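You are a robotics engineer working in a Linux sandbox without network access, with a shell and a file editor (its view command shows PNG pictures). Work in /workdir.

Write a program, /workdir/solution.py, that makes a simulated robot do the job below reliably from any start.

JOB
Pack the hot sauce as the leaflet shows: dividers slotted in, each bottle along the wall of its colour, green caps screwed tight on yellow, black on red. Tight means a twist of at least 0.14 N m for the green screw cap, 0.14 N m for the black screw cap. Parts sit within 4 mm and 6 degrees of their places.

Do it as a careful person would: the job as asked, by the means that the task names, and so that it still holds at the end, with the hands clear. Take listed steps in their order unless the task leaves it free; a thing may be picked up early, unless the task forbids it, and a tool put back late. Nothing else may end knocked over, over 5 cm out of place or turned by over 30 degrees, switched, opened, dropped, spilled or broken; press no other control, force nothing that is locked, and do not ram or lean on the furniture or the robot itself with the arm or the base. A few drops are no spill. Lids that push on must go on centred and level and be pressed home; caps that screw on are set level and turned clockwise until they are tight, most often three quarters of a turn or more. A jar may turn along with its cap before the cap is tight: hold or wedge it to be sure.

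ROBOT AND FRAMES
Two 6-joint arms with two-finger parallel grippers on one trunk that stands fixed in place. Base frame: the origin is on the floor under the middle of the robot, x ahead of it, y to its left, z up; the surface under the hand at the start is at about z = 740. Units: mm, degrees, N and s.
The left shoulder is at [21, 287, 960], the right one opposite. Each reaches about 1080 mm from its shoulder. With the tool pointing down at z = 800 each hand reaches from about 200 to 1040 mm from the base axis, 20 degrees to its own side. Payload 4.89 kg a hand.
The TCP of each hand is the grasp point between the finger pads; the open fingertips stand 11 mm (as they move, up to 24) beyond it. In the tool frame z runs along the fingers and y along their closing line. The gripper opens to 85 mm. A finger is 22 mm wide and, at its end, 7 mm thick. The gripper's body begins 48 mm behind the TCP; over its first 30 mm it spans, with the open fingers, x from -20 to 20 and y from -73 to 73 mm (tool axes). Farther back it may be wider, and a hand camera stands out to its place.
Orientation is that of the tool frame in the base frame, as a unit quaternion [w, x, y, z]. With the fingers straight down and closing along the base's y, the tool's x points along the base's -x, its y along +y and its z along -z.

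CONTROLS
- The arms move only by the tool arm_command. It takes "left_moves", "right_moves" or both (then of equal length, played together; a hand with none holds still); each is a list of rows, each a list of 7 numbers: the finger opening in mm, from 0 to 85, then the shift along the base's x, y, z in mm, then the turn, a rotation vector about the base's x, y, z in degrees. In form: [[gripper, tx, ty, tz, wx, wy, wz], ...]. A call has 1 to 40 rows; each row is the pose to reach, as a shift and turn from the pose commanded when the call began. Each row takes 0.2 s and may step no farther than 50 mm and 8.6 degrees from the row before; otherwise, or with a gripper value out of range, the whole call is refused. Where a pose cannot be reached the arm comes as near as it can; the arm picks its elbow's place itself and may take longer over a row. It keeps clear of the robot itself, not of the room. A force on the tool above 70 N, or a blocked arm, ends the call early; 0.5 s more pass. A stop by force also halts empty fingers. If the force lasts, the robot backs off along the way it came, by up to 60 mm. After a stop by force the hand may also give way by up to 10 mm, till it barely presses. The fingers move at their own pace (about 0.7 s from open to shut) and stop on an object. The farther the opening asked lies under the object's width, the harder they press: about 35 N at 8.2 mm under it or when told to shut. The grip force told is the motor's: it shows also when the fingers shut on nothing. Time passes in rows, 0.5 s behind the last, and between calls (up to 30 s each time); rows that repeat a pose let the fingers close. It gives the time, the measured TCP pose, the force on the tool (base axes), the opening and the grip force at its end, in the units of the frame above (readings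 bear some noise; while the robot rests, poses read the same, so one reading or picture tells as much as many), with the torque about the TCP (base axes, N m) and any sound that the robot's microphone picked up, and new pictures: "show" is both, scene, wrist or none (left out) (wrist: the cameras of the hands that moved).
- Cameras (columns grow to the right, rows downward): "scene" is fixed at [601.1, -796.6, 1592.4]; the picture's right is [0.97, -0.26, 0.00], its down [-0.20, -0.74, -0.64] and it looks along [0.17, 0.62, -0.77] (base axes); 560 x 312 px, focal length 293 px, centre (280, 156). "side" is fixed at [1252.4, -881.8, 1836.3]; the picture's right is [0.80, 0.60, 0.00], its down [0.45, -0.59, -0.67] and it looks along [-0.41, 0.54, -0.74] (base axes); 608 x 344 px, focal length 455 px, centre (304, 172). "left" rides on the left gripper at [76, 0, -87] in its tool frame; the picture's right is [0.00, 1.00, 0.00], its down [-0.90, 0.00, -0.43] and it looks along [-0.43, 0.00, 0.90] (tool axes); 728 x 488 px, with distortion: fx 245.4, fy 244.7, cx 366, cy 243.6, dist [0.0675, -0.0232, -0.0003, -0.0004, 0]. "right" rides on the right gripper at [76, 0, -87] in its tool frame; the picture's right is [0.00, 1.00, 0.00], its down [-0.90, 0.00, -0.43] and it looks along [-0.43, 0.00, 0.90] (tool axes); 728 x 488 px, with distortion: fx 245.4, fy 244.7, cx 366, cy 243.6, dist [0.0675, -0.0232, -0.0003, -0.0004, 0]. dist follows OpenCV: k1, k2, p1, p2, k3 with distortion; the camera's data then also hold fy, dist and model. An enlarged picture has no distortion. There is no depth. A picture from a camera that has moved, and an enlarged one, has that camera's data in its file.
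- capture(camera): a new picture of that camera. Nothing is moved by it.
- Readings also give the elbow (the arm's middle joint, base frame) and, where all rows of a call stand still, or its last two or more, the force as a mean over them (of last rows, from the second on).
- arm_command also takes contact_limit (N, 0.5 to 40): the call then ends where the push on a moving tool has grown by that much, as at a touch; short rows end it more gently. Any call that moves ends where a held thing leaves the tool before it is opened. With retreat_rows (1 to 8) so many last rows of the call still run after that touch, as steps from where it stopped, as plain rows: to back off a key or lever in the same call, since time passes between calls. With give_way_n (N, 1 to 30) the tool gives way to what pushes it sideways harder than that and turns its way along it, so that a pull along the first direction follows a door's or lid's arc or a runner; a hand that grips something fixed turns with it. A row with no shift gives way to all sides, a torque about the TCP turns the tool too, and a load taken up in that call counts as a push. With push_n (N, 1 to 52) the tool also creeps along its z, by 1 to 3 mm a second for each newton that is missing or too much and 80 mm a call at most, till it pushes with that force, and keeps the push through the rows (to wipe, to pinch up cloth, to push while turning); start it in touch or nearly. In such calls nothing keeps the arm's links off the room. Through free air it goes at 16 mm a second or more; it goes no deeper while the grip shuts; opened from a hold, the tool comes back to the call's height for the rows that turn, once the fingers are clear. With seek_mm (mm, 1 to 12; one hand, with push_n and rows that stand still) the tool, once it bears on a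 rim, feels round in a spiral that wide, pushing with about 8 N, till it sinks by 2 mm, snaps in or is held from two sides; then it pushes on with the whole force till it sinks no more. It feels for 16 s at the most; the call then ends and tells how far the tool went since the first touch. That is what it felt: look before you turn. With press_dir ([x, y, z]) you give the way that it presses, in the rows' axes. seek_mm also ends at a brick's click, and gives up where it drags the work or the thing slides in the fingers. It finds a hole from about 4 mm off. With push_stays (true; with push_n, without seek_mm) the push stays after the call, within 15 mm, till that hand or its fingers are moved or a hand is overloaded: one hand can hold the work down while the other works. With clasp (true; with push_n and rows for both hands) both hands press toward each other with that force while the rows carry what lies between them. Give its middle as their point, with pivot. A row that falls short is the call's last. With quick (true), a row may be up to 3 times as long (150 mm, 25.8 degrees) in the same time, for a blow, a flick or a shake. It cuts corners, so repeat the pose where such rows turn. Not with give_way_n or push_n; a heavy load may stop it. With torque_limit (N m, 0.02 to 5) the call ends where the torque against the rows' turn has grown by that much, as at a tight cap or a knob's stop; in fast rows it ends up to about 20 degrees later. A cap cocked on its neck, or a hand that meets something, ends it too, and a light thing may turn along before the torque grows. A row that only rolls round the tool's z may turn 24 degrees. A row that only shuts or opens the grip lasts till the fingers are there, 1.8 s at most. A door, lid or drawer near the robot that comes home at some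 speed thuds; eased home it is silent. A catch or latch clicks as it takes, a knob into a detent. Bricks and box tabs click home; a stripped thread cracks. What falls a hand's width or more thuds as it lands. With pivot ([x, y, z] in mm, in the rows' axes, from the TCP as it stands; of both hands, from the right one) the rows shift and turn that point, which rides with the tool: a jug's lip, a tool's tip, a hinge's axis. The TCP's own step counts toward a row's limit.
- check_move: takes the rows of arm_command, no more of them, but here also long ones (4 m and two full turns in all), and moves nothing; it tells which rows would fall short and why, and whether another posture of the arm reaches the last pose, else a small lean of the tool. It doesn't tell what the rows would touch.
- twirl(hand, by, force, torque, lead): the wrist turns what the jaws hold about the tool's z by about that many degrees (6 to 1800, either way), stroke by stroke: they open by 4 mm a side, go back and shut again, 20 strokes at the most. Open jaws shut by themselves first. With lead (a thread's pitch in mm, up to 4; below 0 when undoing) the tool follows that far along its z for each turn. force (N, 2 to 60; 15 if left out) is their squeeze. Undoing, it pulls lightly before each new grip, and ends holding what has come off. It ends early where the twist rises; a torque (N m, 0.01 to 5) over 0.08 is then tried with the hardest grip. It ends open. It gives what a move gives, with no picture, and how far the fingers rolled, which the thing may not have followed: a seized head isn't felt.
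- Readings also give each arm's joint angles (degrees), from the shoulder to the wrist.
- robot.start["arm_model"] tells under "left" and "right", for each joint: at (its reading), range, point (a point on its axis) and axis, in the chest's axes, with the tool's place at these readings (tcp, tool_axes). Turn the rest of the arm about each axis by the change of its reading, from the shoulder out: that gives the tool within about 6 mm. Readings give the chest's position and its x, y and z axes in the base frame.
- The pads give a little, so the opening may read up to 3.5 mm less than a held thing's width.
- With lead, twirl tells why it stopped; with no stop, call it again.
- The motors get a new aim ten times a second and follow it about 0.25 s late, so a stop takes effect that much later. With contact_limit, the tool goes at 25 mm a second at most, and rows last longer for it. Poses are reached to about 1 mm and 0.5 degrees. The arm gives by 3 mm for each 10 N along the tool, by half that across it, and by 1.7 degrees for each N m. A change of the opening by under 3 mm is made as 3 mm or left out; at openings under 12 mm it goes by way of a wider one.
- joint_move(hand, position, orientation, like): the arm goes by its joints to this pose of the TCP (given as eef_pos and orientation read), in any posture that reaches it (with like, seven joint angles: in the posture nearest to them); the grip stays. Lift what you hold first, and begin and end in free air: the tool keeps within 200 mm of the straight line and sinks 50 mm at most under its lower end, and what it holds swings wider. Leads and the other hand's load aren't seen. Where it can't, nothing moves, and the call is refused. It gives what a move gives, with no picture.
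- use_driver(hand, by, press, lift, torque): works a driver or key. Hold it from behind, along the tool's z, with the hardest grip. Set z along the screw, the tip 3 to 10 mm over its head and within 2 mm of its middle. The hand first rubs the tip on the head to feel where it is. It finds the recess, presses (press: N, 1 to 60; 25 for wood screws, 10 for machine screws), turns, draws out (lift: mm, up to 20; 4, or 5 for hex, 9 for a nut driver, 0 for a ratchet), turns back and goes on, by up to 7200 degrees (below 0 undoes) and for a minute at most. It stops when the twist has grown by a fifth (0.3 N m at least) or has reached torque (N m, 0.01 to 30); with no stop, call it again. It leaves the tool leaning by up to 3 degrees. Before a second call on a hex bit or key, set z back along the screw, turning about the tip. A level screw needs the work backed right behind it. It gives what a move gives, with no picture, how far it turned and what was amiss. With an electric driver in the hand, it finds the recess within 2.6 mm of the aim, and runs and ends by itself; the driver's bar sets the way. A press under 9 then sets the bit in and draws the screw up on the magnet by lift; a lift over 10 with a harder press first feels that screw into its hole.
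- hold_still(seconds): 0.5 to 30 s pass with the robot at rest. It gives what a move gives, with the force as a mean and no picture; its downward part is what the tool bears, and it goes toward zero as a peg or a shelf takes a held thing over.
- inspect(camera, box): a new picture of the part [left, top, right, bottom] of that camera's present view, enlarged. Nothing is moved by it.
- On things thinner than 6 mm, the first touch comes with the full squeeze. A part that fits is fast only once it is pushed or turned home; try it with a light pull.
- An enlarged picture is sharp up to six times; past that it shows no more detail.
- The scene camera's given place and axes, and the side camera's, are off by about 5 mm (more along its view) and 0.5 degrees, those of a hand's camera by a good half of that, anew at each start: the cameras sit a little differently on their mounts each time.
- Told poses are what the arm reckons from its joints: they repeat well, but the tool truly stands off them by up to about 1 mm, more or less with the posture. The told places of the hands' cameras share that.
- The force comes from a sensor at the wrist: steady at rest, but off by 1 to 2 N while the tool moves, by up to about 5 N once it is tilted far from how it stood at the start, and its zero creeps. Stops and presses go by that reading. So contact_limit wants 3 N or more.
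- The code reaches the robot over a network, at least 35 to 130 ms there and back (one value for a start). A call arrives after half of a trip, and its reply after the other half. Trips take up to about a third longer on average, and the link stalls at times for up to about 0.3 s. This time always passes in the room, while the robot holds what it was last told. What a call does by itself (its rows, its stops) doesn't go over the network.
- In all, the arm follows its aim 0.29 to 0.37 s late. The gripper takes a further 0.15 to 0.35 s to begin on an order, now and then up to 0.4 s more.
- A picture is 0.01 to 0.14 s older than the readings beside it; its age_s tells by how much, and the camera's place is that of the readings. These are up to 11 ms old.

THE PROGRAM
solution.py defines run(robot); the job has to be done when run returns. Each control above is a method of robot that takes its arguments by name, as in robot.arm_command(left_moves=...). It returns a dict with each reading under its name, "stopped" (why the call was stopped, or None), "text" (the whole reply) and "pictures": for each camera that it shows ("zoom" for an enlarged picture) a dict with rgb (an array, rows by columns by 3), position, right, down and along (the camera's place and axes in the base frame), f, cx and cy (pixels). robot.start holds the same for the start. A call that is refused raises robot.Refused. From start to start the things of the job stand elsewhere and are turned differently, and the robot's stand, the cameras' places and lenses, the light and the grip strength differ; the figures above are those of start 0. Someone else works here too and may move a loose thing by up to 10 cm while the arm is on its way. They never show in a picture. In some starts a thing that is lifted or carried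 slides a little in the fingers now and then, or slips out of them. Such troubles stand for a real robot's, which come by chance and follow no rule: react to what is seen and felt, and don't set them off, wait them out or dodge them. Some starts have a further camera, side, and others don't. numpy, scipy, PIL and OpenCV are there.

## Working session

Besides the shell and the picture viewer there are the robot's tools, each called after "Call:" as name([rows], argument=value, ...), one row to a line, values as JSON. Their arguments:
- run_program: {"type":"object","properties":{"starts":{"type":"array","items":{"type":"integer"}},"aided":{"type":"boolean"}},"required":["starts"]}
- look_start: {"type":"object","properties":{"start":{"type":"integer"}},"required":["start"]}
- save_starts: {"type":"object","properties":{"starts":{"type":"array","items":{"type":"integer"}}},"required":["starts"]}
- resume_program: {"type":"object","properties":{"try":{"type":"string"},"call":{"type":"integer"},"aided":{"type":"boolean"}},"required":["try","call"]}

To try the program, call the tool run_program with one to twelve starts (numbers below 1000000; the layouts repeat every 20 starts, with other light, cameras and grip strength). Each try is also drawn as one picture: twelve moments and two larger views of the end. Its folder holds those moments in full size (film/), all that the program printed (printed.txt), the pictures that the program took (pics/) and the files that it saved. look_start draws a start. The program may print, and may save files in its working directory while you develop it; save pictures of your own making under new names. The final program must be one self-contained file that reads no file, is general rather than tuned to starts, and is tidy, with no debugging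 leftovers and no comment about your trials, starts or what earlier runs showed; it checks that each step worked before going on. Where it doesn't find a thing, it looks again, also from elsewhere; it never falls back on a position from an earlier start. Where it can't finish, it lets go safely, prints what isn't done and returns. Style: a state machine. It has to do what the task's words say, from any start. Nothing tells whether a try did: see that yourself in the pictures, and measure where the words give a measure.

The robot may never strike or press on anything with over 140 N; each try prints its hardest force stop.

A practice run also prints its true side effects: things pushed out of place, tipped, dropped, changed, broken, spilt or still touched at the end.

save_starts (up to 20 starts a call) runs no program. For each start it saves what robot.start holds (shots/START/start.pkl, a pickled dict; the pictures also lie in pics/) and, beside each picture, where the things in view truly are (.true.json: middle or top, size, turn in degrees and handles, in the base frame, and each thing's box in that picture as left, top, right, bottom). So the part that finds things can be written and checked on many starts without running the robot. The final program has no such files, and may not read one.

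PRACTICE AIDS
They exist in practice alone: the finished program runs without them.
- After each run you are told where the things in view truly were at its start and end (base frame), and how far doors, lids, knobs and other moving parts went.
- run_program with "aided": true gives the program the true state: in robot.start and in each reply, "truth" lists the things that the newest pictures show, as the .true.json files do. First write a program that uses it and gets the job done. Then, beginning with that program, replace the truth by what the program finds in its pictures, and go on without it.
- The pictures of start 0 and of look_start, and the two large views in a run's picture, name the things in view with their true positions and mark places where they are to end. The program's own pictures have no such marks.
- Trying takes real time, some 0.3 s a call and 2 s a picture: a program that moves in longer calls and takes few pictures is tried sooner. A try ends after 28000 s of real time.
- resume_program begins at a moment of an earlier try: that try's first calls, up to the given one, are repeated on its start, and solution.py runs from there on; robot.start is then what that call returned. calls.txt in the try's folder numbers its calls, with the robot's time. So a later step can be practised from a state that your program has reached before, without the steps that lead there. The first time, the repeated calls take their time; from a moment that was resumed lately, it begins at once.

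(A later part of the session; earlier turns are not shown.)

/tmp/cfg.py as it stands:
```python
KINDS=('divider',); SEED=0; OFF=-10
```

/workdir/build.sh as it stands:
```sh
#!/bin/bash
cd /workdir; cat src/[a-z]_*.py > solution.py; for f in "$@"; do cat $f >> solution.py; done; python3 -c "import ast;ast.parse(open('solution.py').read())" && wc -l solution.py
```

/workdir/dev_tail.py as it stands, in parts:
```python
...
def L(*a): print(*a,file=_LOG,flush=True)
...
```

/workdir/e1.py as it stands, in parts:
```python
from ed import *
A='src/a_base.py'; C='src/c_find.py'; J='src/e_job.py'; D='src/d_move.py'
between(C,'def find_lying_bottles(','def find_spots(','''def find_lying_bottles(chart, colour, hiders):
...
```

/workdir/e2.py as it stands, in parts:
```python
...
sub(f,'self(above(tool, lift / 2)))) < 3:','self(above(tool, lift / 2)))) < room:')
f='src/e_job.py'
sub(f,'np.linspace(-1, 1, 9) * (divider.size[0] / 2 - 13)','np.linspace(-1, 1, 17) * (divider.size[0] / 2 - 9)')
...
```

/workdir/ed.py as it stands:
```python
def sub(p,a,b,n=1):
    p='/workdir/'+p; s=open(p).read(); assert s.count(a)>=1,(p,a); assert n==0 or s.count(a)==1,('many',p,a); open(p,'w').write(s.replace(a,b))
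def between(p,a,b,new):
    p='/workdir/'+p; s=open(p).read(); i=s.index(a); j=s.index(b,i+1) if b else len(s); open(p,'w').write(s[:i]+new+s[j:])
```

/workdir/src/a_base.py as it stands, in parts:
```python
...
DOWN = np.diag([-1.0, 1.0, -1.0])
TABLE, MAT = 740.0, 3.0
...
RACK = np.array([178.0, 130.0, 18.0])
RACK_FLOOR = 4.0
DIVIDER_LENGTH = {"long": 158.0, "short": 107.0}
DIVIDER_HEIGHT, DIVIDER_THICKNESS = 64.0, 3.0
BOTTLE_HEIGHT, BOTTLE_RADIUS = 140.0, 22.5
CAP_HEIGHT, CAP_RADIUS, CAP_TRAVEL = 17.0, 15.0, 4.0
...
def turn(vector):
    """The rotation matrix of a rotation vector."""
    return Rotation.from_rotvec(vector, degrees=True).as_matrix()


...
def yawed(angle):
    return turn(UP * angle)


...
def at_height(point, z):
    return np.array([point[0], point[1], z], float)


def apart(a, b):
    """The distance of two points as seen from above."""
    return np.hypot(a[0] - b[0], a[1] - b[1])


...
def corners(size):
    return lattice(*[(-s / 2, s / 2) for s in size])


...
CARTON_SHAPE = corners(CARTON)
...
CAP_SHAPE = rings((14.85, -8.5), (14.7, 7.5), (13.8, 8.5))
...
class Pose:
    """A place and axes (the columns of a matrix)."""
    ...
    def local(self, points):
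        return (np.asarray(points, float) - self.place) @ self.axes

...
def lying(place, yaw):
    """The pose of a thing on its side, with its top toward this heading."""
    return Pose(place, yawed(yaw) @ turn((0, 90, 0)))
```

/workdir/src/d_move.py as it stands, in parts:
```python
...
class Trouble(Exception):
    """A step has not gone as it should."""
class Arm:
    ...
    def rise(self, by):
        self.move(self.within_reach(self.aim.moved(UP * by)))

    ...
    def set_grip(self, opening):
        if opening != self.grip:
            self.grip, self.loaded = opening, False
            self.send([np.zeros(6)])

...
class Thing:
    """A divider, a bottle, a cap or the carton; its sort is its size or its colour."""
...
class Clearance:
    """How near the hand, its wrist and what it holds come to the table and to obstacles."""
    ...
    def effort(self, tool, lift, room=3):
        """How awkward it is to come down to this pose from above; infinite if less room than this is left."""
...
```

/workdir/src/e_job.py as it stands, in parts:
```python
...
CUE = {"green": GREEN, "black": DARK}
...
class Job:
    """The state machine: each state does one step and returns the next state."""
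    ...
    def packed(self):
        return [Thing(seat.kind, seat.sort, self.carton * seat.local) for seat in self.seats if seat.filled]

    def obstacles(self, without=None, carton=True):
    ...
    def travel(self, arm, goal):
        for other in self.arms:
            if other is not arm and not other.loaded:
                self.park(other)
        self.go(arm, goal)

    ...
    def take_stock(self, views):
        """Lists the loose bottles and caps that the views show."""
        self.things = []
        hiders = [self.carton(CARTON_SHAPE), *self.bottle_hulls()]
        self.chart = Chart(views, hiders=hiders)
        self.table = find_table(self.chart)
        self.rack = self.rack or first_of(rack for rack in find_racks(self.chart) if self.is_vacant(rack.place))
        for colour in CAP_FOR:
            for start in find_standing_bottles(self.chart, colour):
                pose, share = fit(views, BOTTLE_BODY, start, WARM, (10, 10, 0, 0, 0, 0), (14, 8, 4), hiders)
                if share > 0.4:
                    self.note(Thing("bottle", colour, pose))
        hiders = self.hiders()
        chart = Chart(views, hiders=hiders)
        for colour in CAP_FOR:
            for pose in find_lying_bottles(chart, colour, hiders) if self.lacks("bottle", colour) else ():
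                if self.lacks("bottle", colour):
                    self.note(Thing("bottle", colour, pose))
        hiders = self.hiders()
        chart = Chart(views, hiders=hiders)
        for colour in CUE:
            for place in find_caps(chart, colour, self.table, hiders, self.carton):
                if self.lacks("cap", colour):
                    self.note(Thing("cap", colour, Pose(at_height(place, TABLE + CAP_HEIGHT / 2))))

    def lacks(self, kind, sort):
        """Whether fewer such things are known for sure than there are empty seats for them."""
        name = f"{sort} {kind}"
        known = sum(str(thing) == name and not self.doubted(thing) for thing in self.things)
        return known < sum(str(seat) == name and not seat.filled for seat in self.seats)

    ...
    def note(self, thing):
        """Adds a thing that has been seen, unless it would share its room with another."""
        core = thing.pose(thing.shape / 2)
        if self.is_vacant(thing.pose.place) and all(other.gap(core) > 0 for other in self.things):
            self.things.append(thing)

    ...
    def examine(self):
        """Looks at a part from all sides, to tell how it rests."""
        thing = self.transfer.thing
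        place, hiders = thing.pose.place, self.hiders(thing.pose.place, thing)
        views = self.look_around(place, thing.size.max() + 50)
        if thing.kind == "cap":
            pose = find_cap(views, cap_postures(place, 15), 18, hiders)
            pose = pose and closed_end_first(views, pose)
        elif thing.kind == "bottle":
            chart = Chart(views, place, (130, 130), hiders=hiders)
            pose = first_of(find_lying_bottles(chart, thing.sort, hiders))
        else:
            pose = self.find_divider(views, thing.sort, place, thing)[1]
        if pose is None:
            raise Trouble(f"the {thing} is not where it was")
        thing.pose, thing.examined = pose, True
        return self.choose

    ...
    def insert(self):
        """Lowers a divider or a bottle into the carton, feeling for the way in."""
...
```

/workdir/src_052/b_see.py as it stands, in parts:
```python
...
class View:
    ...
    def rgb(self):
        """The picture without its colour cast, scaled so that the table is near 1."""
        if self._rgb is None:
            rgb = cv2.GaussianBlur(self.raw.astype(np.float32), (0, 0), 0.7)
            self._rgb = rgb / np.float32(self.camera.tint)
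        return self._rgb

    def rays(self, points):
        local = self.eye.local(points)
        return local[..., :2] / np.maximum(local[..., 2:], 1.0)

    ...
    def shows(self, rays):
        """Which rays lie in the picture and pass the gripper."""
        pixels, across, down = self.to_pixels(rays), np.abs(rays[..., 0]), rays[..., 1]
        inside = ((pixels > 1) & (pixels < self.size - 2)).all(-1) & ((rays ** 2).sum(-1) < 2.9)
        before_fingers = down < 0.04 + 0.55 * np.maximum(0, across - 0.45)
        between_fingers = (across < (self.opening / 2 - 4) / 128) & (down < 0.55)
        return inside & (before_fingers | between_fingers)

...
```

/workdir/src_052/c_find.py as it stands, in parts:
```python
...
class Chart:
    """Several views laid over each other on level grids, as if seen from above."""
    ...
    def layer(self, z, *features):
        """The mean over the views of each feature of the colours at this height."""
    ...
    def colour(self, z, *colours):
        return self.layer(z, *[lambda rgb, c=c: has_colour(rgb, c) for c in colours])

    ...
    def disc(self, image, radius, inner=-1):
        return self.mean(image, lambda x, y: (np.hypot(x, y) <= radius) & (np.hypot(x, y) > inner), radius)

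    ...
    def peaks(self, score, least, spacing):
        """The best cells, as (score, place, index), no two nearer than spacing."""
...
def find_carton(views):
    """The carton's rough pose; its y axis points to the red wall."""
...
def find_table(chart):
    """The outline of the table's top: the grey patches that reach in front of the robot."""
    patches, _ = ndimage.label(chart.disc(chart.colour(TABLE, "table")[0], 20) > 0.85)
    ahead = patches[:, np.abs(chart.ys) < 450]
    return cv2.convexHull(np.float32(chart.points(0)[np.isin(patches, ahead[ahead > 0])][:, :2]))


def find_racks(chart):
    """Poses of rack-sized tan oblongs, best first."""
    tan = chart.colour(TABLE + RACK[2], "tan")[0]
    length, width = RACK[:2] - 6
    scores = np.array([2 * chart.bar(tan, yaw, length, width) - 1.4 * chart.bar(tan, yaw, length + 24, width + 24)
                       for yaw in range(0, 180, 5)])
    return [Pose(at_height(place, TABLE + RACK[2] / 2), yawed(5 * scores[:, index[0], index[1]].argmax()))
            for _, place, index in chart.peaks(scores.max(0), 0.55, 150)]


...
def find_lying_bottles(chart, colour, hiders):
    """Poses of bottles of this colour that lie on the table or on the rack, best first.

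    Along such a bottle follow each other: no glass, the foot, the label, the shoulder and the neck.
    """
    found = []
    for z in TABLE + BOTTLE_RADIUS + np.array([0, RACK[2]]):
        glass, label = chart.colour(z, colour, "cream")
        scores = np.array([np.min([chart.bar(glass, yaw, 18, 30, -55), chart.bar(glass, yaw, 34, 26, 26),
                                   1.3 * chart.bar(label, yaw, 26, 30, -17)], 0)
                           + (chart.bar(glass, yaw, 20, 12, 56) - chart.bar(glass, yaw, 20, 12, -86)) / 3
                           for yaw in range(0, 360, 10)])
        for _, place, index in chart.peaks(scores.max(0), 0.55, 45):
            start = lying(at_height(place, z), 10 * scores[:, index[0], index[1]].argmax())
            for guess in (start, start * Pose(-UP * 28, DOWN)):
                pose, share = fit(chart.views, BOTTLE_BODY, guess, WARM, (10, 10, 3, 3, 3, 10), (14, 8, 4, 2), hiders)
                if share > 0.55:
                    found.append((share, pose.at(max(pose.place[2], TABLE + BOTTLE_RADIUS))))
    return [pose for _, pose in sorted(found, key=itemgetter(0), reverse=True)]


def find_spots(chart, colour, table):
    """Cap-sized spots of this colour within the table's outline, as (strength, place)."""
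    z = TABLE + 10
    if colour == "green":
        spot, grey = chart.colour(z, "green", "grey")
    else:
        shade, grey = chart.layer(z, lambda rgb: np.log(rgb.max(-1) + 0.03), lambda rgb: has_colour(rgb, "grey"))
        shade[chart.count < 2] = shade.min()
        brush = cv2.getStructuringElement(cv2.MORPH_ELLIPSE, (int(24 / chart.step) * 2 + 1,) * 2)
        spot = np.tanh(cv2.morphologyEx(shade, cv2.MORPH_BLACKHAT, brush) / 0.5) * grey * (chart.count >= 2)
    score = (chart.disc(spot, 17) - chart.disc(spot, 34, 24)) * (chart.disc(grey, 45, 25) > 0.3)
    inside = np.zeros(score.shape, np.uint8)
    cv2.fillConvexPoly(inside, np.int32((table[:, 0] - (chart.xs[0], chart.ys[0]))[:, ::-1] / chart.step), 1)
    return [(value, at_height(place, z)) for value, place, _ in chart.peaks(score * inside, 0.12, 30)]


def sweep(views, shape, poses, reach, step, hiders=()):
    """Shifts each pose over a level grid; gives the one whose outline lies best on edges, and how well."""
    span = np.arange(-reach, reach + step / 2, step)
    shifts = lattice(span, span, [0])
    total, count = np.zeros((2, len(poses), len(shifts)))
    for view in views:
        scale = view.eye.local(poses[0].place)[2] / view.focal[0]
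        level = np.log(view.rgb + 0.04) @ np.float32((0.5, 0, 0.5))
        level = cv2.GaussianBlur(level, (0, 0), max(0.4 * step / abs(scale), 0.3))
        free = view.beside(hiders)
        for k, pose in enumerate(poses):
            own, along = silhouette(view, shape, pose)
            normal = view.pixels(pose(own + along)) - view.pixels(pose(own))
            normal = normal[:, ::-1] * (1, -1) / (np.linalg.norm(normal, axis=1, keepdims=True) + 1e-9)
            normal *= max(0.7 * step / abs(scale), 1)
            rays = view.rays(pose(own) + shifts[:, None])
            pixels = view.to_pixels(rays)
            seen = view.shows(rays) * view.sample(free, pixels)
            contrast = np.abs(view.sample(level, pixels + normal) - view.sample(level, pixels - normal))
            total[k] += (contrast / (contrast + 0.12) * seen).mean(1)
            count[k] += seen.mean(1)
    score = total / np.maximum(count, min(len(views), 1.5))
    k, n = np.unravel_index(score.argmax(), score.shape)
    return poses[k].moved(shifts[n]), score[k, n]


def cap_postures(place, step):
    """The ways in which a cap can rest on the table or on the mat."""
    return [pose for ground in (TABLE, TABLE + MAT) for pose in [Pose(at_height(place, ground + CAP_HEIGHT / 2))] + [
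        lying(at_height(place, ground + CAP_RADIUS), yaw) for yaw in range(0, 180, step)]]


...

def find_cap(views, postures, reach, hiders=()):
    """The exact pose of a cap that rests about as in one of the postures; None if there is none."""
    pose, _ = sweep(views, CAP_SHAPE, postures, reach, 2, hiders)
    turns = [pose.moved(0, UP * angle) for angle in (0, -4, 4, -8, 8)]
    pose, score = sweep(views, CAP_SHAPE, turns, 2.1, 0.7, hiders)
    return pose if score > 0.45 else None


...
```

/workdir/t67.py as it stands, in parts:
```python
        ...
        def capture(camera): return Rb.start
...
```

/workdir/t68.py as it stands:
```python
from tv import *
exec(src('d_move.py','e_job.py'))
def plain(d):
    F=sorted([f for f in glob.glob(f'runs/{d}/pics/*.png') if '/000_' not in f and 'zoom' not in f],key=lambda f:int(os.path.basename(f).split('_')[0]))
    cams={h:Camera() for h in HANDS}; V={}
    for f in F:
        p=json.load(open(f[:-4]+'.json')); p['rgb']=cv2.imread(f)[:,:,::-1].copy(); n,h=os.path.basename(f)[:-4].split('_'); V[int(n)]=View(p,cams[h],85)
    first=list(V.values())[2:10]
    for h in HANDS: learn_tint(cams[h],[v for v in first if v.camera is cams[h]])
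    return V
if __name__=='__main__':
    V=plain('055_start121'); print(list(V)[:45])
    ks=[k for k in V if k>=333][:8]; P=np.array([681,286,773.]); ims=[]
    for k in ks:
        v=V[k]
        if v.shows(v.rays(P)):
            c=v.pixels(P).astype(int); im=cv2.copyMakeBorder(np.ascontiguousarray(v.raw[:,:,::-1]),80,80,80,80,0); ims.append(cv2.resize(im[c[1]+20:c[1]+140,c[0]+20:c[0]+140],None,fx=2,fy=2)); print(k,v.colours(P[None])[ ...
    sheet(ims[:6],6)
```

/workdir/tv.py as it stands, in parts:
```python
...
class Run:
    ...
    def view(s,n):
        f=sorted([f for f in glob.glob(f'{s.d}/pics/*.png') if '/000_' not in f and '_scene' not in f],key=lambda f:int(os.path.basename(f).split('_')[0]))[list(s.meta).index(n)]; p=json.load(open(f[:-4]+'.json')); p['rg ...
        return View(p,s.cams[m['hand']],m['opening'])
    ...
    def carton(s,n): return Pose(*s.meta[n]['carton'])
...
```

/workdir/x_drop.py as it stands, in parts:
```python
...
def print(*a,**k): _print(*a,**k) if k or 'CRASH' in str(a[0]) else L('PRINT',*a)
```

View /workdir/v/a.png

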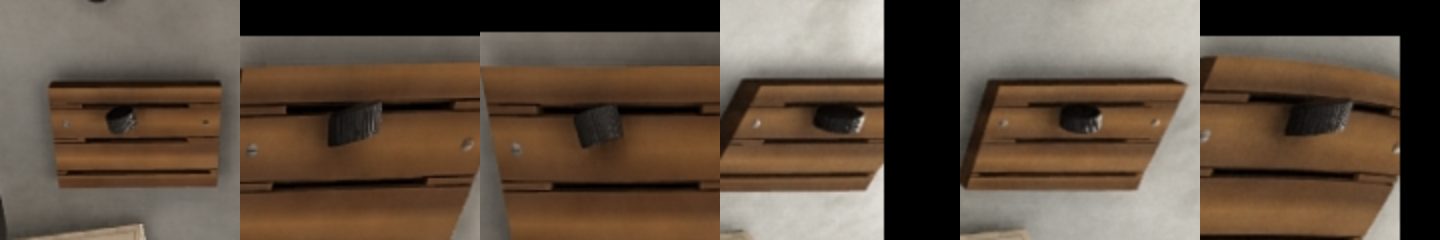

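```bash
cd /workdir && cp -r src src_055 && cat > /tmp/p3.py <<'EOF'
import sys; sys.path.insert(0,'/workdir')
from ed import *
between('src/c_find.py','def find_spots(','def sweep(','''def find_spots(chart, colour, outline, ground, background):
    """Cap-sized spots of this colour on a level surface with this outline and colour, as (strength, place)."""
    z = ground + 10
    green, grey, around = chart.colour(z, "green", "grey", background)
    if colour == "green":
        spot = green
    else:
        shade = chart.layer(z, lambda rgb: np.log(rgb.max(-1) + 0.03))[0]
        shade[chart.count < 2] = shade.min()
        brush = cv2.getStructuringElement(cv2.MORPH_ELLIPSE, (int(24 / chart.step) * 2 + 1,) * 2)
        spot = np.tanh(cv2.morphologyEx(shade, cv2.MORPH_BLACKHAT, brush) / 0.5) * grey * (chart.count >= 2)
    score = (chart.disc(spot, 17) - chart.disc(spot, 34, 24)) * (chart.disc(around, 45, 25) > 0.3)
    inside = np.zeros(score.shape, np.uint8)
    cv2.fillConvexPoly(inside, np.int32((outline[:, 0] - (chart.xs[0], chart.ys[0]))[:, ::-1] / chart.step), 1)
    return [(value, at_height(place, z)) for value, place, _ in chart.peaks(score * inside, 0.12, 30)]


''')
between('src/c_find.py','def cap_postures(','def find_cap(','''def cap_postures(place, step, rack):
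    """The ways in which a cap can rest near a place: on the table, on the mat or on the rack."""
    beyond = (np.abs(rack.local(place)) - RACK / 2)[:2].max() if rack else np.inf
    grounds = [TABLE, TABLE + MAT] * bool(beyond > -8) + [RACK_TOP] * bool(beyond < 12)
    return [pose for ground in grounds for pose in [Pose(at_height(place, ground + CAP_HEIGHT / 2))] + [
        lying(at_height(place, ground + CAP_RADIUS), yaw) for yaw in range(0, 180, step)]]


def find_caps(chart, colour, table, rack, carton, hiders):
    """Rough poses of what has the colour and the outline of a cap, best first.

    Less is asked near the carton, as a cap shows only faintly on the dark mat there.
    """
    found, spots = [], find_spots(chart, colour, table, TABLE, "grey")
    if rack:
        outline = cv2.convexHull(np.float32(rack(corners(RACK))[:, :2]))
        spots += [spot for spot in find_spots(chart, colour, outline, RACK_TOP, "tan") if spot[0] > 0.3]
    for strength, place in spots:
        views = [view for view in chart.views if view.shows(view.rays(place))]
        pose, score = sweep(views, CAP_SHAPE, cap_postures(place, 30, rack), 8, 2, hiders)
        rank = strength + score + 0.25 * (apart(place, carton.place) < 260)
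        if score > 0.5 and rank > 1.05:
            ground = RACK_TOP if pose.place[2] > RACK_TOP + CAP_HEIGHT / 4 else TABLE
            found.append((rank, Pose(at_height(pose.place, ground + CAP_HEIGHT / 2))))
    return [pose for _, pose in sorted(found, key=itemgetter(0), reverse=True)]


''')
sub('src/a_base.py','RACK_FLOOR = 4.0\n','RACK_FLOOR, RACK_TOP = 4.0, TABLE + RACK[2]\n')
sub('src/c_find.py','tan = chart.colour(TABLE + RACK[2], "tan")[0]','tan = chart.colour(RACK_TOP, "tan")[0]')
sub('src/c_find.py','for z in TABLE + BOTTLE_RADIUS + np.array([0, RACK[2]]):','for z in (TABLE + BOTTLE_RADIUS, RACK_TOP + BOTTLE_RADIUS):')
sub('src/e_job.py','''            for place in find_caps(chart, colour, self.table, hiders, self.carton):
                if self.lacks("cap", colour):
                    self.note(Thing("cap", colour, Pose(at_height(place, TABLE + CAP_HEIGHT / 2))))
''','''            for pose in find_caps(chart, colour, self.table, self.rack, self.carton, hiders):
                if self.lacks("cap", colour):
                    self.note(Thing("cap", colour, pose))
''')
sub('src/e_job.py','cap_postures(place, 15), 18, hiders)','cap_postures(place, 15, self.rack), 18, hiders)')
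EOF
python3 /tmp/p3.py && ./build.sh && cat > t69.py <<'EOF'
from t68 import *
for d,g0s in (('055_start121',(0,333,405)),('054_start111',(0,)),('055_start116',(0,)),('054_start104',(0,))):
  V=plain(d); first=list(V.values())[2:10]; carton=find_carton(first); rack=[r for r in find_racks(Chart(first,hiders=[carton(CARTON_SHAPE)])) if apart(r.place,carton.place)>100][0]
  for g0 in g0s:
    W=first if not g0 else [V[k] for k in V if k>=g0][:8]; hid=[carton(corners((166,115,150)))] if g0 else [carton(CARTON_SHAPE)]; ch=Chart(W,hiders=hid); table=find_table(ch)
    out=cv2.convexHull(np.float32(rack(corners(RACK))[:, :2]))
    for c in CUE: print(d,g0,c,[(round(float(s),2),p[:2]) for s,p in find_spots(ch,c,out,RACK_TOP,'tan')],[p.place.round().tolist() for p in find_caps(ch,c,table,rack,carton,hid)][:4])
EOF
python3 t69.py
```

```text
1881 solution.py
055_start121 0 green [] [[454.0, 50.0, 748.0], [510.0, 150.0, 748.0], [680.0, -510.0, 748.0]]
055_start121 0 black [(0.5, array([ 462.5, -707.5])), (0.18, array([ 507.5, -750. ])), (0.16, array([ 512.5, -695. ]))] [[698.0, -222.0, 748.0], [547.0, 264.0, 748.0], [600.0, 268.0, 748.0], [454.0, -710.0, 748.0]]
055_start121 333 green [] [[454.0, 50.0, 748.0], [510.0, 150.0, 748.0], [678.0, -510.0, 748.0]]
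055_start121 333 black [(0.57, array([ 462.5, -697.5])), (0.18, array([ 512.5, -697.5])), (0.15, array([ 505., -750.]))] [[545.0, 264.0, 748.0], [454.0, -706.0, 748.0]]
055_start121 405 green [] [[453.0, 50.0, 748.0], [510.0, 150.0, 748.0], [678.0, -506.0, 748.0]]
055_start121 405 black [(0.2, array([ 617.5, -695. ]))] []
054_start111 0 green [] [[625.0, 56.0, 748.0], [642.0, 282.0, 748.0]]
054_start111 0 black [] [[570.0, 72.0, 748.0], [905.0, -168.0, 748.0], [971.0, 150.0, 748.0]]
055_start116 0 green [] [[425.0, -342.0, 748.0], [330.0, 3.0, 748.0], [375.0, 102.0, 748.0]]
055_start116 0 black [(0.19, array([680., 185.])), (0.13, array([550., 300.]))] [[500.0, 139.0, 748.0], [655.0, 122.0, 748.0], [545.0, -246.0, 748.0]]
054_start104 0 green [] [[832.0, 158.0, 748.0], [518.0, -140.0, 748.0], [600.0, 328.0, 748.0]]
054_start104 0 black [(0.14, array([807.5, 252.5]))] [[518.0, 35.0, 748.0], [767.0, 210.0, 748.0], [545.0, 402.0, 748.0]]
```

```bash
cd /workdir && sed -i 's/if apart(r.place,carton.place)>100\]\[0\]/if 150<r.place[1]<400][0]/; s/,(.054_start111.*)):$/,):/' t69.py && python3 t69.py; cat > x_rack.py <<'EOF'
# ---- DEV: lets go of caps just over the rack, to practise the recovery
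RNG=np.random.default_rng(SEED); DROPPED={}
_set_on=Job.set_on
def set_on(j):
    n=sum(s.filled for s in j.seats); t=j.transfer; a=t.arm
    if n in DROPPED: return _set_on(j)
    DROPPED[n]=1; R=np.random.default_rng(SEED+n+int(j.carton.place[0]))
    p=j.rack((R.uniform(-88,88),R.uniform(-62,62),0)); lean=R.choice([0,35,55,55])
    for k in range(30):
        tool=Pose(at_height(p,R.uniform(805,830)),yawed(R.uniform(-120,120))@turn((0,lean,0))@DOWN)
        if Clearance(a,j.obstacles(),45).effort(tool,60,8)<np.inf: break
    else: return _set_on(j)
    try: j.travel(a,tool)
    except Trouble:
        if not a.loaded: raise
        return _set_on(j)
    a.set_grip(40.0); j.robot.hold_still(seconds=1); j.troubles=0; a.rise(150)
    T=(j.robot.capture(camera='scene').get('truth') or [])
    T=[x for x in T if 'cap' in x['name'] and t.thing.sort in x['name'] and not any(apart(x['centre'],q.pose.place)<8 for q in j.things+j.packed() if q.kind=='cap')]
    L('DROP',t.thing,'at',tool.place.round(),'->',[(x['centre'],x['tilt'],j.rack.local(x['centre'])[:2].round()) for x in T])
    raise Trouble('dev drop')
set_on.__name__='set_on'; Job.set_on=set_on
_choose=Job.choose
def choose(j):
    if j.troubles>4: return j.give_up
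    return _choose(j)
Job.choose=choose
_print=print
def print(*a,**k): _print(*a,**k) if k or 'CRASH' in str(a[0]) or 'Trouble' not in str(a[0]) else L('PRINT',*a)
EOF
echo "SEED=1" > /tmp/cfg.py; ./build.sh dev_tail.py /tmp/cfg.py x_rack.py; cat sd.py
```

```text
055_start121 0 green [] [[454.0, 50.0, 748.0], [510.0, 150.0, 748.0], [680.0, -510.0, 748.0]]
055_start121 0 black [] [[698.0, -222.0, 748.0], [547.0, 264.0, 748.0], [600.0, 268.0, 748.0]]
055_start121 333 green [] [[454.0, 50.0, 748.0], [510.0, 150.0, 748.0], [678.0, -510.0, 748.0]]
055_start121 333 black [(0.61, array([680., 285.])), (0.12, array([645., 240.]))] [[545.0, 264.0, 748.0], [676.0, 281.0, 766.0]]
055_start121 405 green [] [[453.0, 50.0, 748.0], [510.0, 150.0, 748.0], [678.0, -506.0, 748.0]]
055_start121 405 black [(0.6, array([682.5, 285. ]))] [[678.0, 285.0, 766.0]]
1994 solution.py
import sys,glob,re
for d in sorted([d for a in sys.argv[1:] for d in glob.glob(f'runs/{a}*')]):
    Ls=open(d+'/log.txt').read().split('\n'); o=[]
    for l in Ls:
        if l.startswith('DROP'): o.append('\n  '+re.sub(r'\.0|\.','',l[5:]).replace(' bottle','').replace(' cap','').replace(' divider',''))
        elif '] recover' in l and 'dev drop' not in l: o.append(f"#{l.split()[0][1:]}:"+l.split('recover')[1].strip()[-34:]+';')
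        elif l.startswith('   plan') and not re.search('-> (insert|set_on)',l): o.append(l.split('-> ')[1].split()[0]+'/'+l.split('lean ')[1].split()[0])
        elif 'Traceback' in l: o.append('CRASH')
        elif l.startswith('PRINT Not done'): o.append('\n  left %d'%(l.split('(')[0].count(',')+1))
    print(d[5:],' '.join(o))
```

Call:
run_program(starts=[41,46,50,45], aided=true)

```text
start 41: the program ran to its end; ended at 1036 s after 530 calls; force stops 0; side effects: none; picture: runs/056_start41/film.png
truly, at the start (base frame, mm): sauce carton middle [680.0, -54.0, 777.0], turned -98.0 degrees; long divider middle [757.0, 300.0, 776.0], turned -90.0 degrees; short divider middle [715.0, 300.0, 776.0], turned -90.0 degrees; short divider middle [673.0, 300.0, 776.0], turned -90.0 degrees; yellow sauce bottle middle [761.0, -420.0, 810.0], turned -45.0 degrees; yellow sauce bottle middle [451.0, -190.0, 810.0], turned -172.0 degrees; yellow sauce bottle middle [789.0, -203.0, 810.0], turned 4.0 degrees; red sauce bottle middle [893.0, -288.0, 810.0], turned -126.0 degrees; red sauce bottle middle [534.0, -230.0, 810.0], turned 50.0 degrees; red sauce bottle middle [789.0, -308.0, 810.0], turned 128.0 degrees; green screw cap middle [454.0, 51.0, 748.0], turned -88.0 degrees; green screw cap middle [681.0, -507.0, 748.0], turned 58.0 degrees; green screw cap middle [513.0, 153.0, 748.0], turned 160.0 degrees; black screw cap middle [604.0, 271.0, 748.0], turned -107.0 degrees; black screw cap middle [699.0, -221.0, 748.0], turned -90.0 degrees; black screw cap middle [548.0, 267.0, 748.0], turned -96.0 degrees
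truly, at the end (base frame, mm): sauce carton middle [682.0, -50.0, 777.0], turned -99.0 degrees; long divider middle [682.0, -50.0, 779.0], turned 81.0 degrees; short divider middle [686.0, -24.0, 779.0], turned 171.0 degrees; short divider middle [678.0, -75.0, 779.0], turned 171.0 degrees; yellow sauce bottle middle [649.0, -95.0, 817.0], turned -32.0 degrees; yellow sauce bottle middle [655.0, -44.0, 817.0], turned 163.0 degrees; yellow sauce bottle middle [666.0, 3.0, 817.0], turned 14.0 degrees; red sauce bottle middle [698.0, -103.0, 817.0], turned -139.0 degrees; red sauce bottle middle [716.0, -5.0, 817.0], turned 57.0 degrees; red sauce bottle middle [706.0, -53.0, 817.0], turned 116.0 degrees; green screw cap middle [666.0, 3.0, 882.0], turned 175.0 degrees; green screw cap middle [655.0, -44.0, 882.0], turned 51.0 degrees; green screw cap middle [649.0, -95.0, 882.0], turned 111.0 degrees; black screw cap middle [706.0, -53.0, 882.0], turned -25.0 degrees; black screw cap middle [716.0, -5.0, 882.0], turned -138.0 degrees; black screw cap middle [698.0, -103.0, 882.0], turned -172.0 degrees
The hot sauce is packed.

start 46: the program ran to its end; ended at 1239 s after 656 calls; force stops 0; side effects: sauce cap4 is still touched; picture: runs/056_start46/film.png
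truly, at the start (base frame, mm): sauce carton middle [594.0, 19.0, 777.0], turned 106.0 degrees; long divider middle [707.0, 250.0, 776.0], turned -90.0 degrees; short divider middle [665.0, 250.0, 776.0], turned -90.0 degrees; short divider middle [623.0, 250.0, 776.0], turned -90.0 degrees; yellow sauce bottle middle [436.0, -175.0, 810.0], turned -45.0 degrees; yellow sauce bottle middle [525.0, -406.0, 810.0], turned 22.0 degrees; yellow sauce bottle middle [737.0, -7.0, 810.0], turned -106.0 degrees; red sauce bottle middle [746.0, -432.0, 810.0], turned -36.0 degrees; red sauce bottle middle [729.0, -241.0, 810.0], turned 32.0 degrees; red sauce bottle middle [535.0, -249.0, 810.0], turned 85.0 degrees; green screw cap middle [403.0, 262.0, 748.0], turned 74.0 degrees; green screw cap middle [443.0, -340.0, 748.0], turned -49.0 degrees; green screw cap middle [554.0, 236.0, 748.0], turned -141.0 degrees; black screw cap middle [417.0, -5.0, 748.0], turned -127.0 degrees; black screw cap middle [397.0, -60.0, 748.0], turned -96.0 degrees; black screw cap middle [466.0, 343.0, 748.0], turned -4.0 degrees
truly, at the end (base frame, mm): sauce carton middle [594.0, 19.0, 777.0], turned 106.0 degrees; long divider middle [595.0, 18.0, 779.0], turned -74.0 degrees; short divider middle [587.0, 43.0, 779.0], turned 16.0 degrees; short divider middle [601.0, -6.0, 779.0], turned 16.0 degrees; yellow sauce bottle middle [632.0, -23.0, 817.0], turned -100.0 degrees; yellow sauce bottle middle [619.0, 25.0, 817.0], turned 68.0 degrees; yellow sauce bottle middle [605.0, 75.0, 817.0], turned -90.0 degrees; red sauce bottle middle [583.0, -37.0, 817.0], turned -1.0 degrees; red sauce bottle middle [570.0, 10.0, 817.0], turned 45.0 degrees; red sauce bottle middle [555.0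, 61.0, 817.0], turned 116.0 degrees; green screw cap middle [403.0, 262.0, 748.0], turned 74.0 degrees; green screw cap middle [443.0, -340.0, 748.0], turned -49.0 degrees; green screw cap middle [554.0, 236.0, 748.0], turned -141.0 degrees; black screw cap middle [583.0, -37.0, 882.0], turned -27.0 degrees; black screw cap middle [35.0, 121.0, 148.0], turned -32.0 degrees; black screw cap middle [570.0, 10.0, 882.0], turned -71.0 degrees
Not done: black cap, green cap, green cap, green cap (the black cap is not where it was).

start 50: the program ran to its end; ended at 1208 s after 614 calls; force stops 0; side effects: none; picture: runs/056_start50/film.png
truly, at the start (base frame, mm): sauce carton middle [642.0, 134.0, 777.0], turned -130.0 degrees; long divider middle [707.0, 350.0, 776.0], turned -90.0 degrees; short divider middle [665.0, 350.0, 776.0], turned -90.0 degrees; short divider middle [623.0, 350.0, 776.0], turned -90.0 degrees; yellow sauce bottle middle [441.0, 48.0, 810.0], turned -143.0 degrees; yellow sauce bottle middle [622.0, -174.0, 810.0], turned 143.0 degrees; yellow sauce bottle middle [546.0, -111.0, 810.0], turned 74.0 degrees; red sauce bottle middle [497.0, -267.0, 810.0], turned 154.0 degrees; red sauce bottle middle [713.0, -393.0, 810.0], turned 3.0 degrees; red sauce bottle middle [625.0, -303.0, 810.0], turned -173.0 degrees; green screw cap middle [472.0, 269.0, 748.0], turned 39.0 degrees; green screw cap middle [395.0, -141.0, 748.0], turned -51.0 degrees; green screw cap middle [530.0, 300.0, 748.0], turned 109.0 degrees; black screw cap middle [438.0, 370.0, 748.0], turned -59.0 degrees; black screw cap middle [455.0, -128.0, 748.0], turned -43.0 degrees; black screw cap middle [817.0, 272.0, 748.0], turned 76.0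 degrees
truly, at the end (base frame, mm): sauce carton middle [646.0, 136.0, 777.0], turned -133.0 degrees; long divider middle [646.0, 136.0, 779.0], turned -133.0 degrees; short divider middle [663.0, 155.0, 779.0], turned 137.0 degrees; short divider middle [628.0, 117.0, 779.0], turned 138.0 degrees; yellow sauce bottle middle [661.0, 190.0, 817.0], turned -140.0 degrees; yellow sauce bottle middle [592.0, 118.0, 817.0], turned 140.0 degrees; yellow sauce bottle middle [628.0, 155.0, 817.0], turned 66.0 degrees; red sauce bottle middle [699.0, 155.0, 817.0], turned 158.0 degrees; red sauce bottle middle [629.0, 84.0, 817.0], turned 26.0 degrees; red sauce bottle middle [664.0, 120.0, 817.0], turned -166.0 degrees; green screw cap middle [661.0, 190.0, 882.0], turned 3.0 degrees; green screw cap middle [628.0, 155.0, 882.0], turned -65.0 degrees; green screw cap middle [592.0, 118.0, 882.0], turned 26.0 degrees; black screw cap middle [630.0, 84.0, 882.0], turned -130.0 degrees; black screw cap middle [699.0, 155.0, 882.0], turned -67.0 degrees; black screw cap middle [664.0, 120.0, 882.0], turned -36.0 degrees
The hot sauce is packed.

start 45: the program ran to its end; ended at 1763 s after 941 calls; force stops 0; side effects: none; picture: runs/056_start45/film.png
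truly, at the start (base frame, mm): sauce carton middle [637.0, -64.0, 777.0], turned 157.0 degrees; long divider middle [757.0, 200.0, 776.0], turned -90.0 degrees; short divider middle [715.0, 200.0, 776.0], turned -90.0 degrees; short divider middle [673.0, 200.0, 776.0], turned -90.0 degrees; yellow sauce bottle middle [753.0, -325.0, 810.0], turned 146.0 degrees; yellow sauce bottle middle [852.0, -460.0, 810.0], turned 8.0 degrees; yellow sauce bottle middle [472.0, -28.0, 810.0], turned -15.0 degrees; red sauce bottle middle [491.0, -513.0, 810.0], turned -69.0 degrees; red sauce bottle middle [654.0, -311.0, 810.0], turned -5.0 degrees; red sauce bottle middle [679.0, -476.0, 810.0], turned -25.0 degrees; green screw cap middle [796.0, 73.0, 748.0], turned 172.0 degrees; green screw cap middle [677.0, -390.0, 748.0], turned 113.0 degrees; green screw cap middle [471.0, 131.0, 748.0], turned -40.0 degrees; black screw cap middle [594.0, 275.0, 748.0], turned -124.0 degrees; black screw cap middle [539.0, -272.0, 748.0], turned -156.0 degrees; black screw cap middle [573.0, 95.0, 748.0], turned -80.0 degrees
truly, at the end (base frame, mm): sauce carton middle [641.0, -66.0, 777.0], turned 156.0 degrees; long divider middle [641.0, -66.0, 779.0], turned -24.0 degrees; short divider middle [618.0, -55.0, 779.0], turned -114.0 degrees; short divider middle [664.0, -77.0, 779.0], turned -114.0 degrees; yellow sauce bottle middle [606.0, -23.0, 817.0], turned 144.0 degrees; yellow sauce bottle middle [651.0, -41.0, 817.0], turned 24.0 degrees; yellow sauce bottle middle [696.0, -64.0, 817.0], turned -41.0 degrees; red sauce bottle middle [675.0, -111.0, 817.0], turned -38.0 degrees; red sauce bottle middle [584.0, -68.0, 817.0], turned -8.0 degrees; red sauce bottle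 middle [631.0, -89.0, 817.0], turned -12.0 degrees; green screw cap middle [606.0, -23.0, 882.0], turned 26.0 degrees; green screw cap middle [651.0, -41.0, 882.0], turned 97.0 degrees; green screw cap middle [696.0, -64.0, 882.0], turned -78.0 degrees; black screw cap middle [631.0, -89.0, 882.0], turned 124.0 degrees; black screw cap middle [675.0, -111.0, 882.0], turned -170.0 degrees; black screw cap middle [584.0, -68.0, 882.0], turned 171.0 degrees
The hot sauce is packed.
```

```bash
cd /workdir && ./build.sh && python3 sd.py 056 | sed 's/array//g' | cut -c1-330
```

```text
1881 solution.py
056_start41 
  black at [721 353 826] -> [([730, 347, 766], 180, ([ 50, -15]))] set_down/45 set_down/33 
  green at [697 303 823] -> [([707, 356, 766], 0, ([58,  8]))] 
  green at [738 222 827] -> [([739, 133, 751], 171, ([-164,  -24]))] set_down/30 set_down/40
056_start45 #55:he part slipped out of the fingers; 
  black at [731 182 806] -> [([727, 186, 766], 0, ([ -9, -15]))] 
  black at [768 205 806] -> [([770, 205, 766], 0, ([ 10, -58]))] #381:the black cap is not where it was; 
  black at [674 230 830] -> [([589, 164, 748], 180, ([-31, 124]))] set_down/30 set_down/40 
  green at [667 125 818] -> [([684, 81, 755], 90, ([-114,   28]))] set_down/30 
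  green at [768 228 815] -> [([766, 261, 773], 90, ([ 66, -53]))] set_down/40 #722:he part slipped out of the fingers; set_down/30 set_down/40 #766:he part slipped out of the fingers; set_down/30 set_down/40 set_down/40 #823:he part slipped out of the fingers; set_down/30 #859: is getting no nearer to its place; set_down/30
056_start46 #170:he part slipped out of the fingers; 
  black at [670 189 815] -> [([680, 200, 773], 90, ([-42, -25]))] set_down/0 set_down/40 
  black at [716 195 816] -> [([744, 197, 756], 140, ([-45, -89]))] set_down/30 push/30 set_down/45 set_down/33 
  black at [626 291 806] -> [([644, 269, 766], 180, ([26, 11]))] set_down/45 set_down/40 #509:he part slipped out of the fingers; set_down/15 #539:the black cap is not where it was; #571:the black cap is not where it was; #618:the black cap is not where it was;
056_start50 
  black at [612 280 818] -> [([613, 297, 766], 180, ([-53,  44]))] set_down/45 set_down/30 
  black at [645 330 808] -> [([662, 342, 766], 180, ([-8, -5]))] set_down/45 set_down/40 
  green at [621 286 812] -> [([572, 310, 755], 90, ([-40,  85]))] set_down/0 set_down/33 set_down/33 
  green at [634 411 827] -> [([630, 400, 773], 90, ([50, 28]))] set_down/40
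```

```bash
cd /workdir; awk '/^\[48[0-9]/{f=1} /^\[54[0-9]/{f=0} f' runs/056_start46/log.txt | grep -v "   pic\|look_into\|find_div\|in sight" | cut -c1-190 | tail -32; echo ======; awk '/^\[(69|70)[0-9]/{f=1} /^\[83[0-9]/{f=0} f' runs/056_start45/log.txt | grep "plan\|held\|recover\|heard\|examined\|take\|set_down\|measure" | cut -c1-170 | head -50
```

```text
[486 t935 p126 cpu93] set_down 
   feel True at [527.7 329.6 775.3] above goal 11.0
[490 t944 p126 cpu93] choose 
   plan black cap [510.  330.  754.9] left lean 40 roll -7 -> set_down (array([510. , 330. , 748.5]), 0)
[490 t944 p126 cpu95] approach 
   measure black cap 0.93 (array([-2.6,  3.3,  0. ]), 'err [-2.6  0.3 -0.1] yaw -90.0 ttilt 90')
[493 t950 p127 cpu95] take 
   feel False at [493.8 333.5 771.3] above goal 0.4
   held 29.5 24 [ 2.   3.5 -0.5]
[497 t957 p127 cpu95] set_down 
   feel True at [526.6 330.  765. ] above goal 10.8
[501 t966 p127 cpu95] choose 
   plan black cap [510.  330.  748.5] left lean 0 roll -6 -> set_on [ 51.   25.5 105. ]
[501 t966 p127 cpu95] approach 
   measure black cap 0.94 (array([-0.3,  0.3,  0. ]), 'err [-0.3  0.3  0.5] yaw -13.0 ttilt 0')
[504 t969 p128 cpu95] take 
   feel False at [510.  330.3 766.8] above goal 0.3
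   held 29.5 24 [ 0.6  0.5 -0.4]
[508 t976 p128 cpu95] set_on 
   heard ['heard: thud']
[509 t980 p128 cpu95] recover the part slipped out of the fingers
PRINT Trouble: the part slipped out of the fingers
   heard ['heard: thud']
[510 t981 p128 cpu95] survey 
   carton [593.9  19.8 777. ] 106.3 things ['green cap [552. 238. 748.] 0', 'green cap [ 442. -338.  748.] 0', 'green cap [402. 262. 748.] 0', 'black cap [ 976. -748.  748.] 0']
[528 t1004 p136 cpu102] choose 
   plan black cap [ 976.5 -748.   748.5] right lean 15 roll -2 -> set_down (array([ 870. , -670. ,  748.5]), 0)
[528 t1004 p136 cpu103] approach 
   measure black cap 0.05 None
[531 t1018 p137 cpu103] examine 
[539 t1031 p141 cpu103] recover the black cap is not where it was
PRINT Trouble: the black cap is not where it was
======
   held 29.2 25 [0.1 0.  0.1]
   plan green cap [568.   88.  748.5] left lean 0 roll -25 -> set_on [ 51.  -25.5 105. ]
   measure green cap 0.97 (array([1.6, 1.5, 0. ]), 'err [-0.4 -0.5  0.5] yaw 11.0 ttilt 0')
[717 t1295 p205 cpu123] take 
   held 29.7 25 [-0.5 -0.2  0.5]
[722 t1306 p205 cpu123] recover the part slipped out of the fingers
   plan green cap [788.  -27.5 748.5] left lean 0 roll -97 -> set_on [ 51.  -25.5 105. ]
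   measure green cap 1.0 (array([ 1.3, -0.1,  0. ]), 'err [-0.7 -0.6  0.5] yaw 23.0 ttilt 180')
   plan green cap [789.3 -27.6 748.5] left lean 30 roll -74 -> set_down (array([510. ,  50. , 754.9]), 90)
   measure green cap 1.0 (array([-0. ,  1.6,  0. ]), 'err [-0.7  0.9  0.5] yaw 23.0 ttilt 180')
[748 t1362 p215 cpu139] take 
   held 29.7 25 [-0.4 -1.1  1.2]
[752 t1370 p215 cpu139] set_down 
   plan green cap [510.   50.  754.9] left lean 40 roll -131 -> set_down (array([510. ,  50. , 748.5]), 0)
   measure green cap 1.0 (array([0.6, 3.3, 0. ]), 'err [ 1.6  2.3 -0.1] yaw -90.0 ttilt 90')
[760 t1391 p216 cpu144] take 
   held 29.7 25 [ 0.2 -1.2  1.6]
[764 t1397 p216 cpu144] set_down 
[766 t1404 p216 cpu144] recover the part slipped out of the fingers
   plan green cap [502.5   5.  748.5] right lean 0 roll -31 -> set_on [ 51.  -25.5 105. ]
   measure green cap 0.99 (array([0.4, 0.3, 0. ]), 'err [-0.1 -0.7  0.5] yaw -20.0 ttilt 180')
   plan green cap [502.9   5.3 748.5] left lean 30 roll -52 -> set_down (array([490. , 130. , 754.9]), 90)
   measure green cap 0.98 (array([-0.3,  2. ,  0. ]), 'err [-0.4  1.3  0.5] yaw -20.0 ttilt 180')
[794 t1462 p226 cpu157] take 
   held 29.7 25 [-0.8 -0.6  1. ]
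[798 t1469 p226 cpu157] set_down 
   plan green cap [490.  130.  754.9] left lean 40 roll 22 -> set_down (array([490. , 130. , 748.5]), 0)
   measure green cap 0.98 (array([-1.3, -6. ,  0. ]), 'err [-2.3  0.  -0.1] yaw -90.0 ttilt 90')
   plan green cap [488.7 124.  754.9] left lean 40 roll 23 -> set_down (array([490. , 130. , 748.5]), 0)
   measure green cap 0.98 (array([0., 0., 0.]), 'err [-2.3  0.  -0.1] yaw -90.0 ttilt 90')
[807 t1492 p228 cpu165] take 
   held 29.7 25 [-1.4  0.5 -0.3]
[811 t1499 p228 cpu165] set_down 
   plan green cap [490.  130.  748.5] left lean 0 roll 4 -> set_on [ 51.  -25.5 105. ]
   measure green cap 0.97 (array([-0.4, -0.6,  0. ]), 'err [-0.4 -0.6  0.5] yaw -41.0 ttilt 0')
[818 t1511 p229 cpu165] take 
   held 29.2 25 [-0.5 -0.1  0.2]
   heard ['heard: thud']
[823 t1521 p229 cpu165] recover the part slipped out of the fingers
   plan green cap [788.   45.  748.5] left lean 0 roll 3 -> set_on [ 51.  -25.5 105. ]
   measure green cap 1.0 (array([ 1.5, -0.6,  0. ]), 'err [ 0.5 -0.6  0.5] yaw -74.0 ttilt 180')
   plan green cap [789.5  44.4 748.5] left lean 30 roll 3 -> set_down (array([570. , 170. , 754.9]), 90)
   measure green cap 0.96 (array([-2.3,  0.6,  0. ]), 'err [-1.8  0.1  0.5] yaw -74.0 ttilt 180')
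[850 t1575 p239 cpu181] take 
   held 29.7 24 [-1.5  0.2 -0.4]
[854 t1582 p239 cpu181] set_down 
[859 t1593 p239 cpu181] recover the green cap is getting no nearer to its place
   plan green cap [570.5 170.5 748.5] right lean 0 roll -69 -> set_on [ 51.  -25.5 105. ]
   measure green cap 0.22 None
   examined [569.8 170.5 755. ] 90 err [-0.2 -0.5  0. ] yaw -90.0 ttilt 90
```

```bash
cd /workdir && ./build.sh && awk 'length>120' solution.py | wc -l; grep -c "DEV\|truth\|open(" solution.py; cp solution.py cand_057.py
```

```text
1881 solution.py
0
0
```

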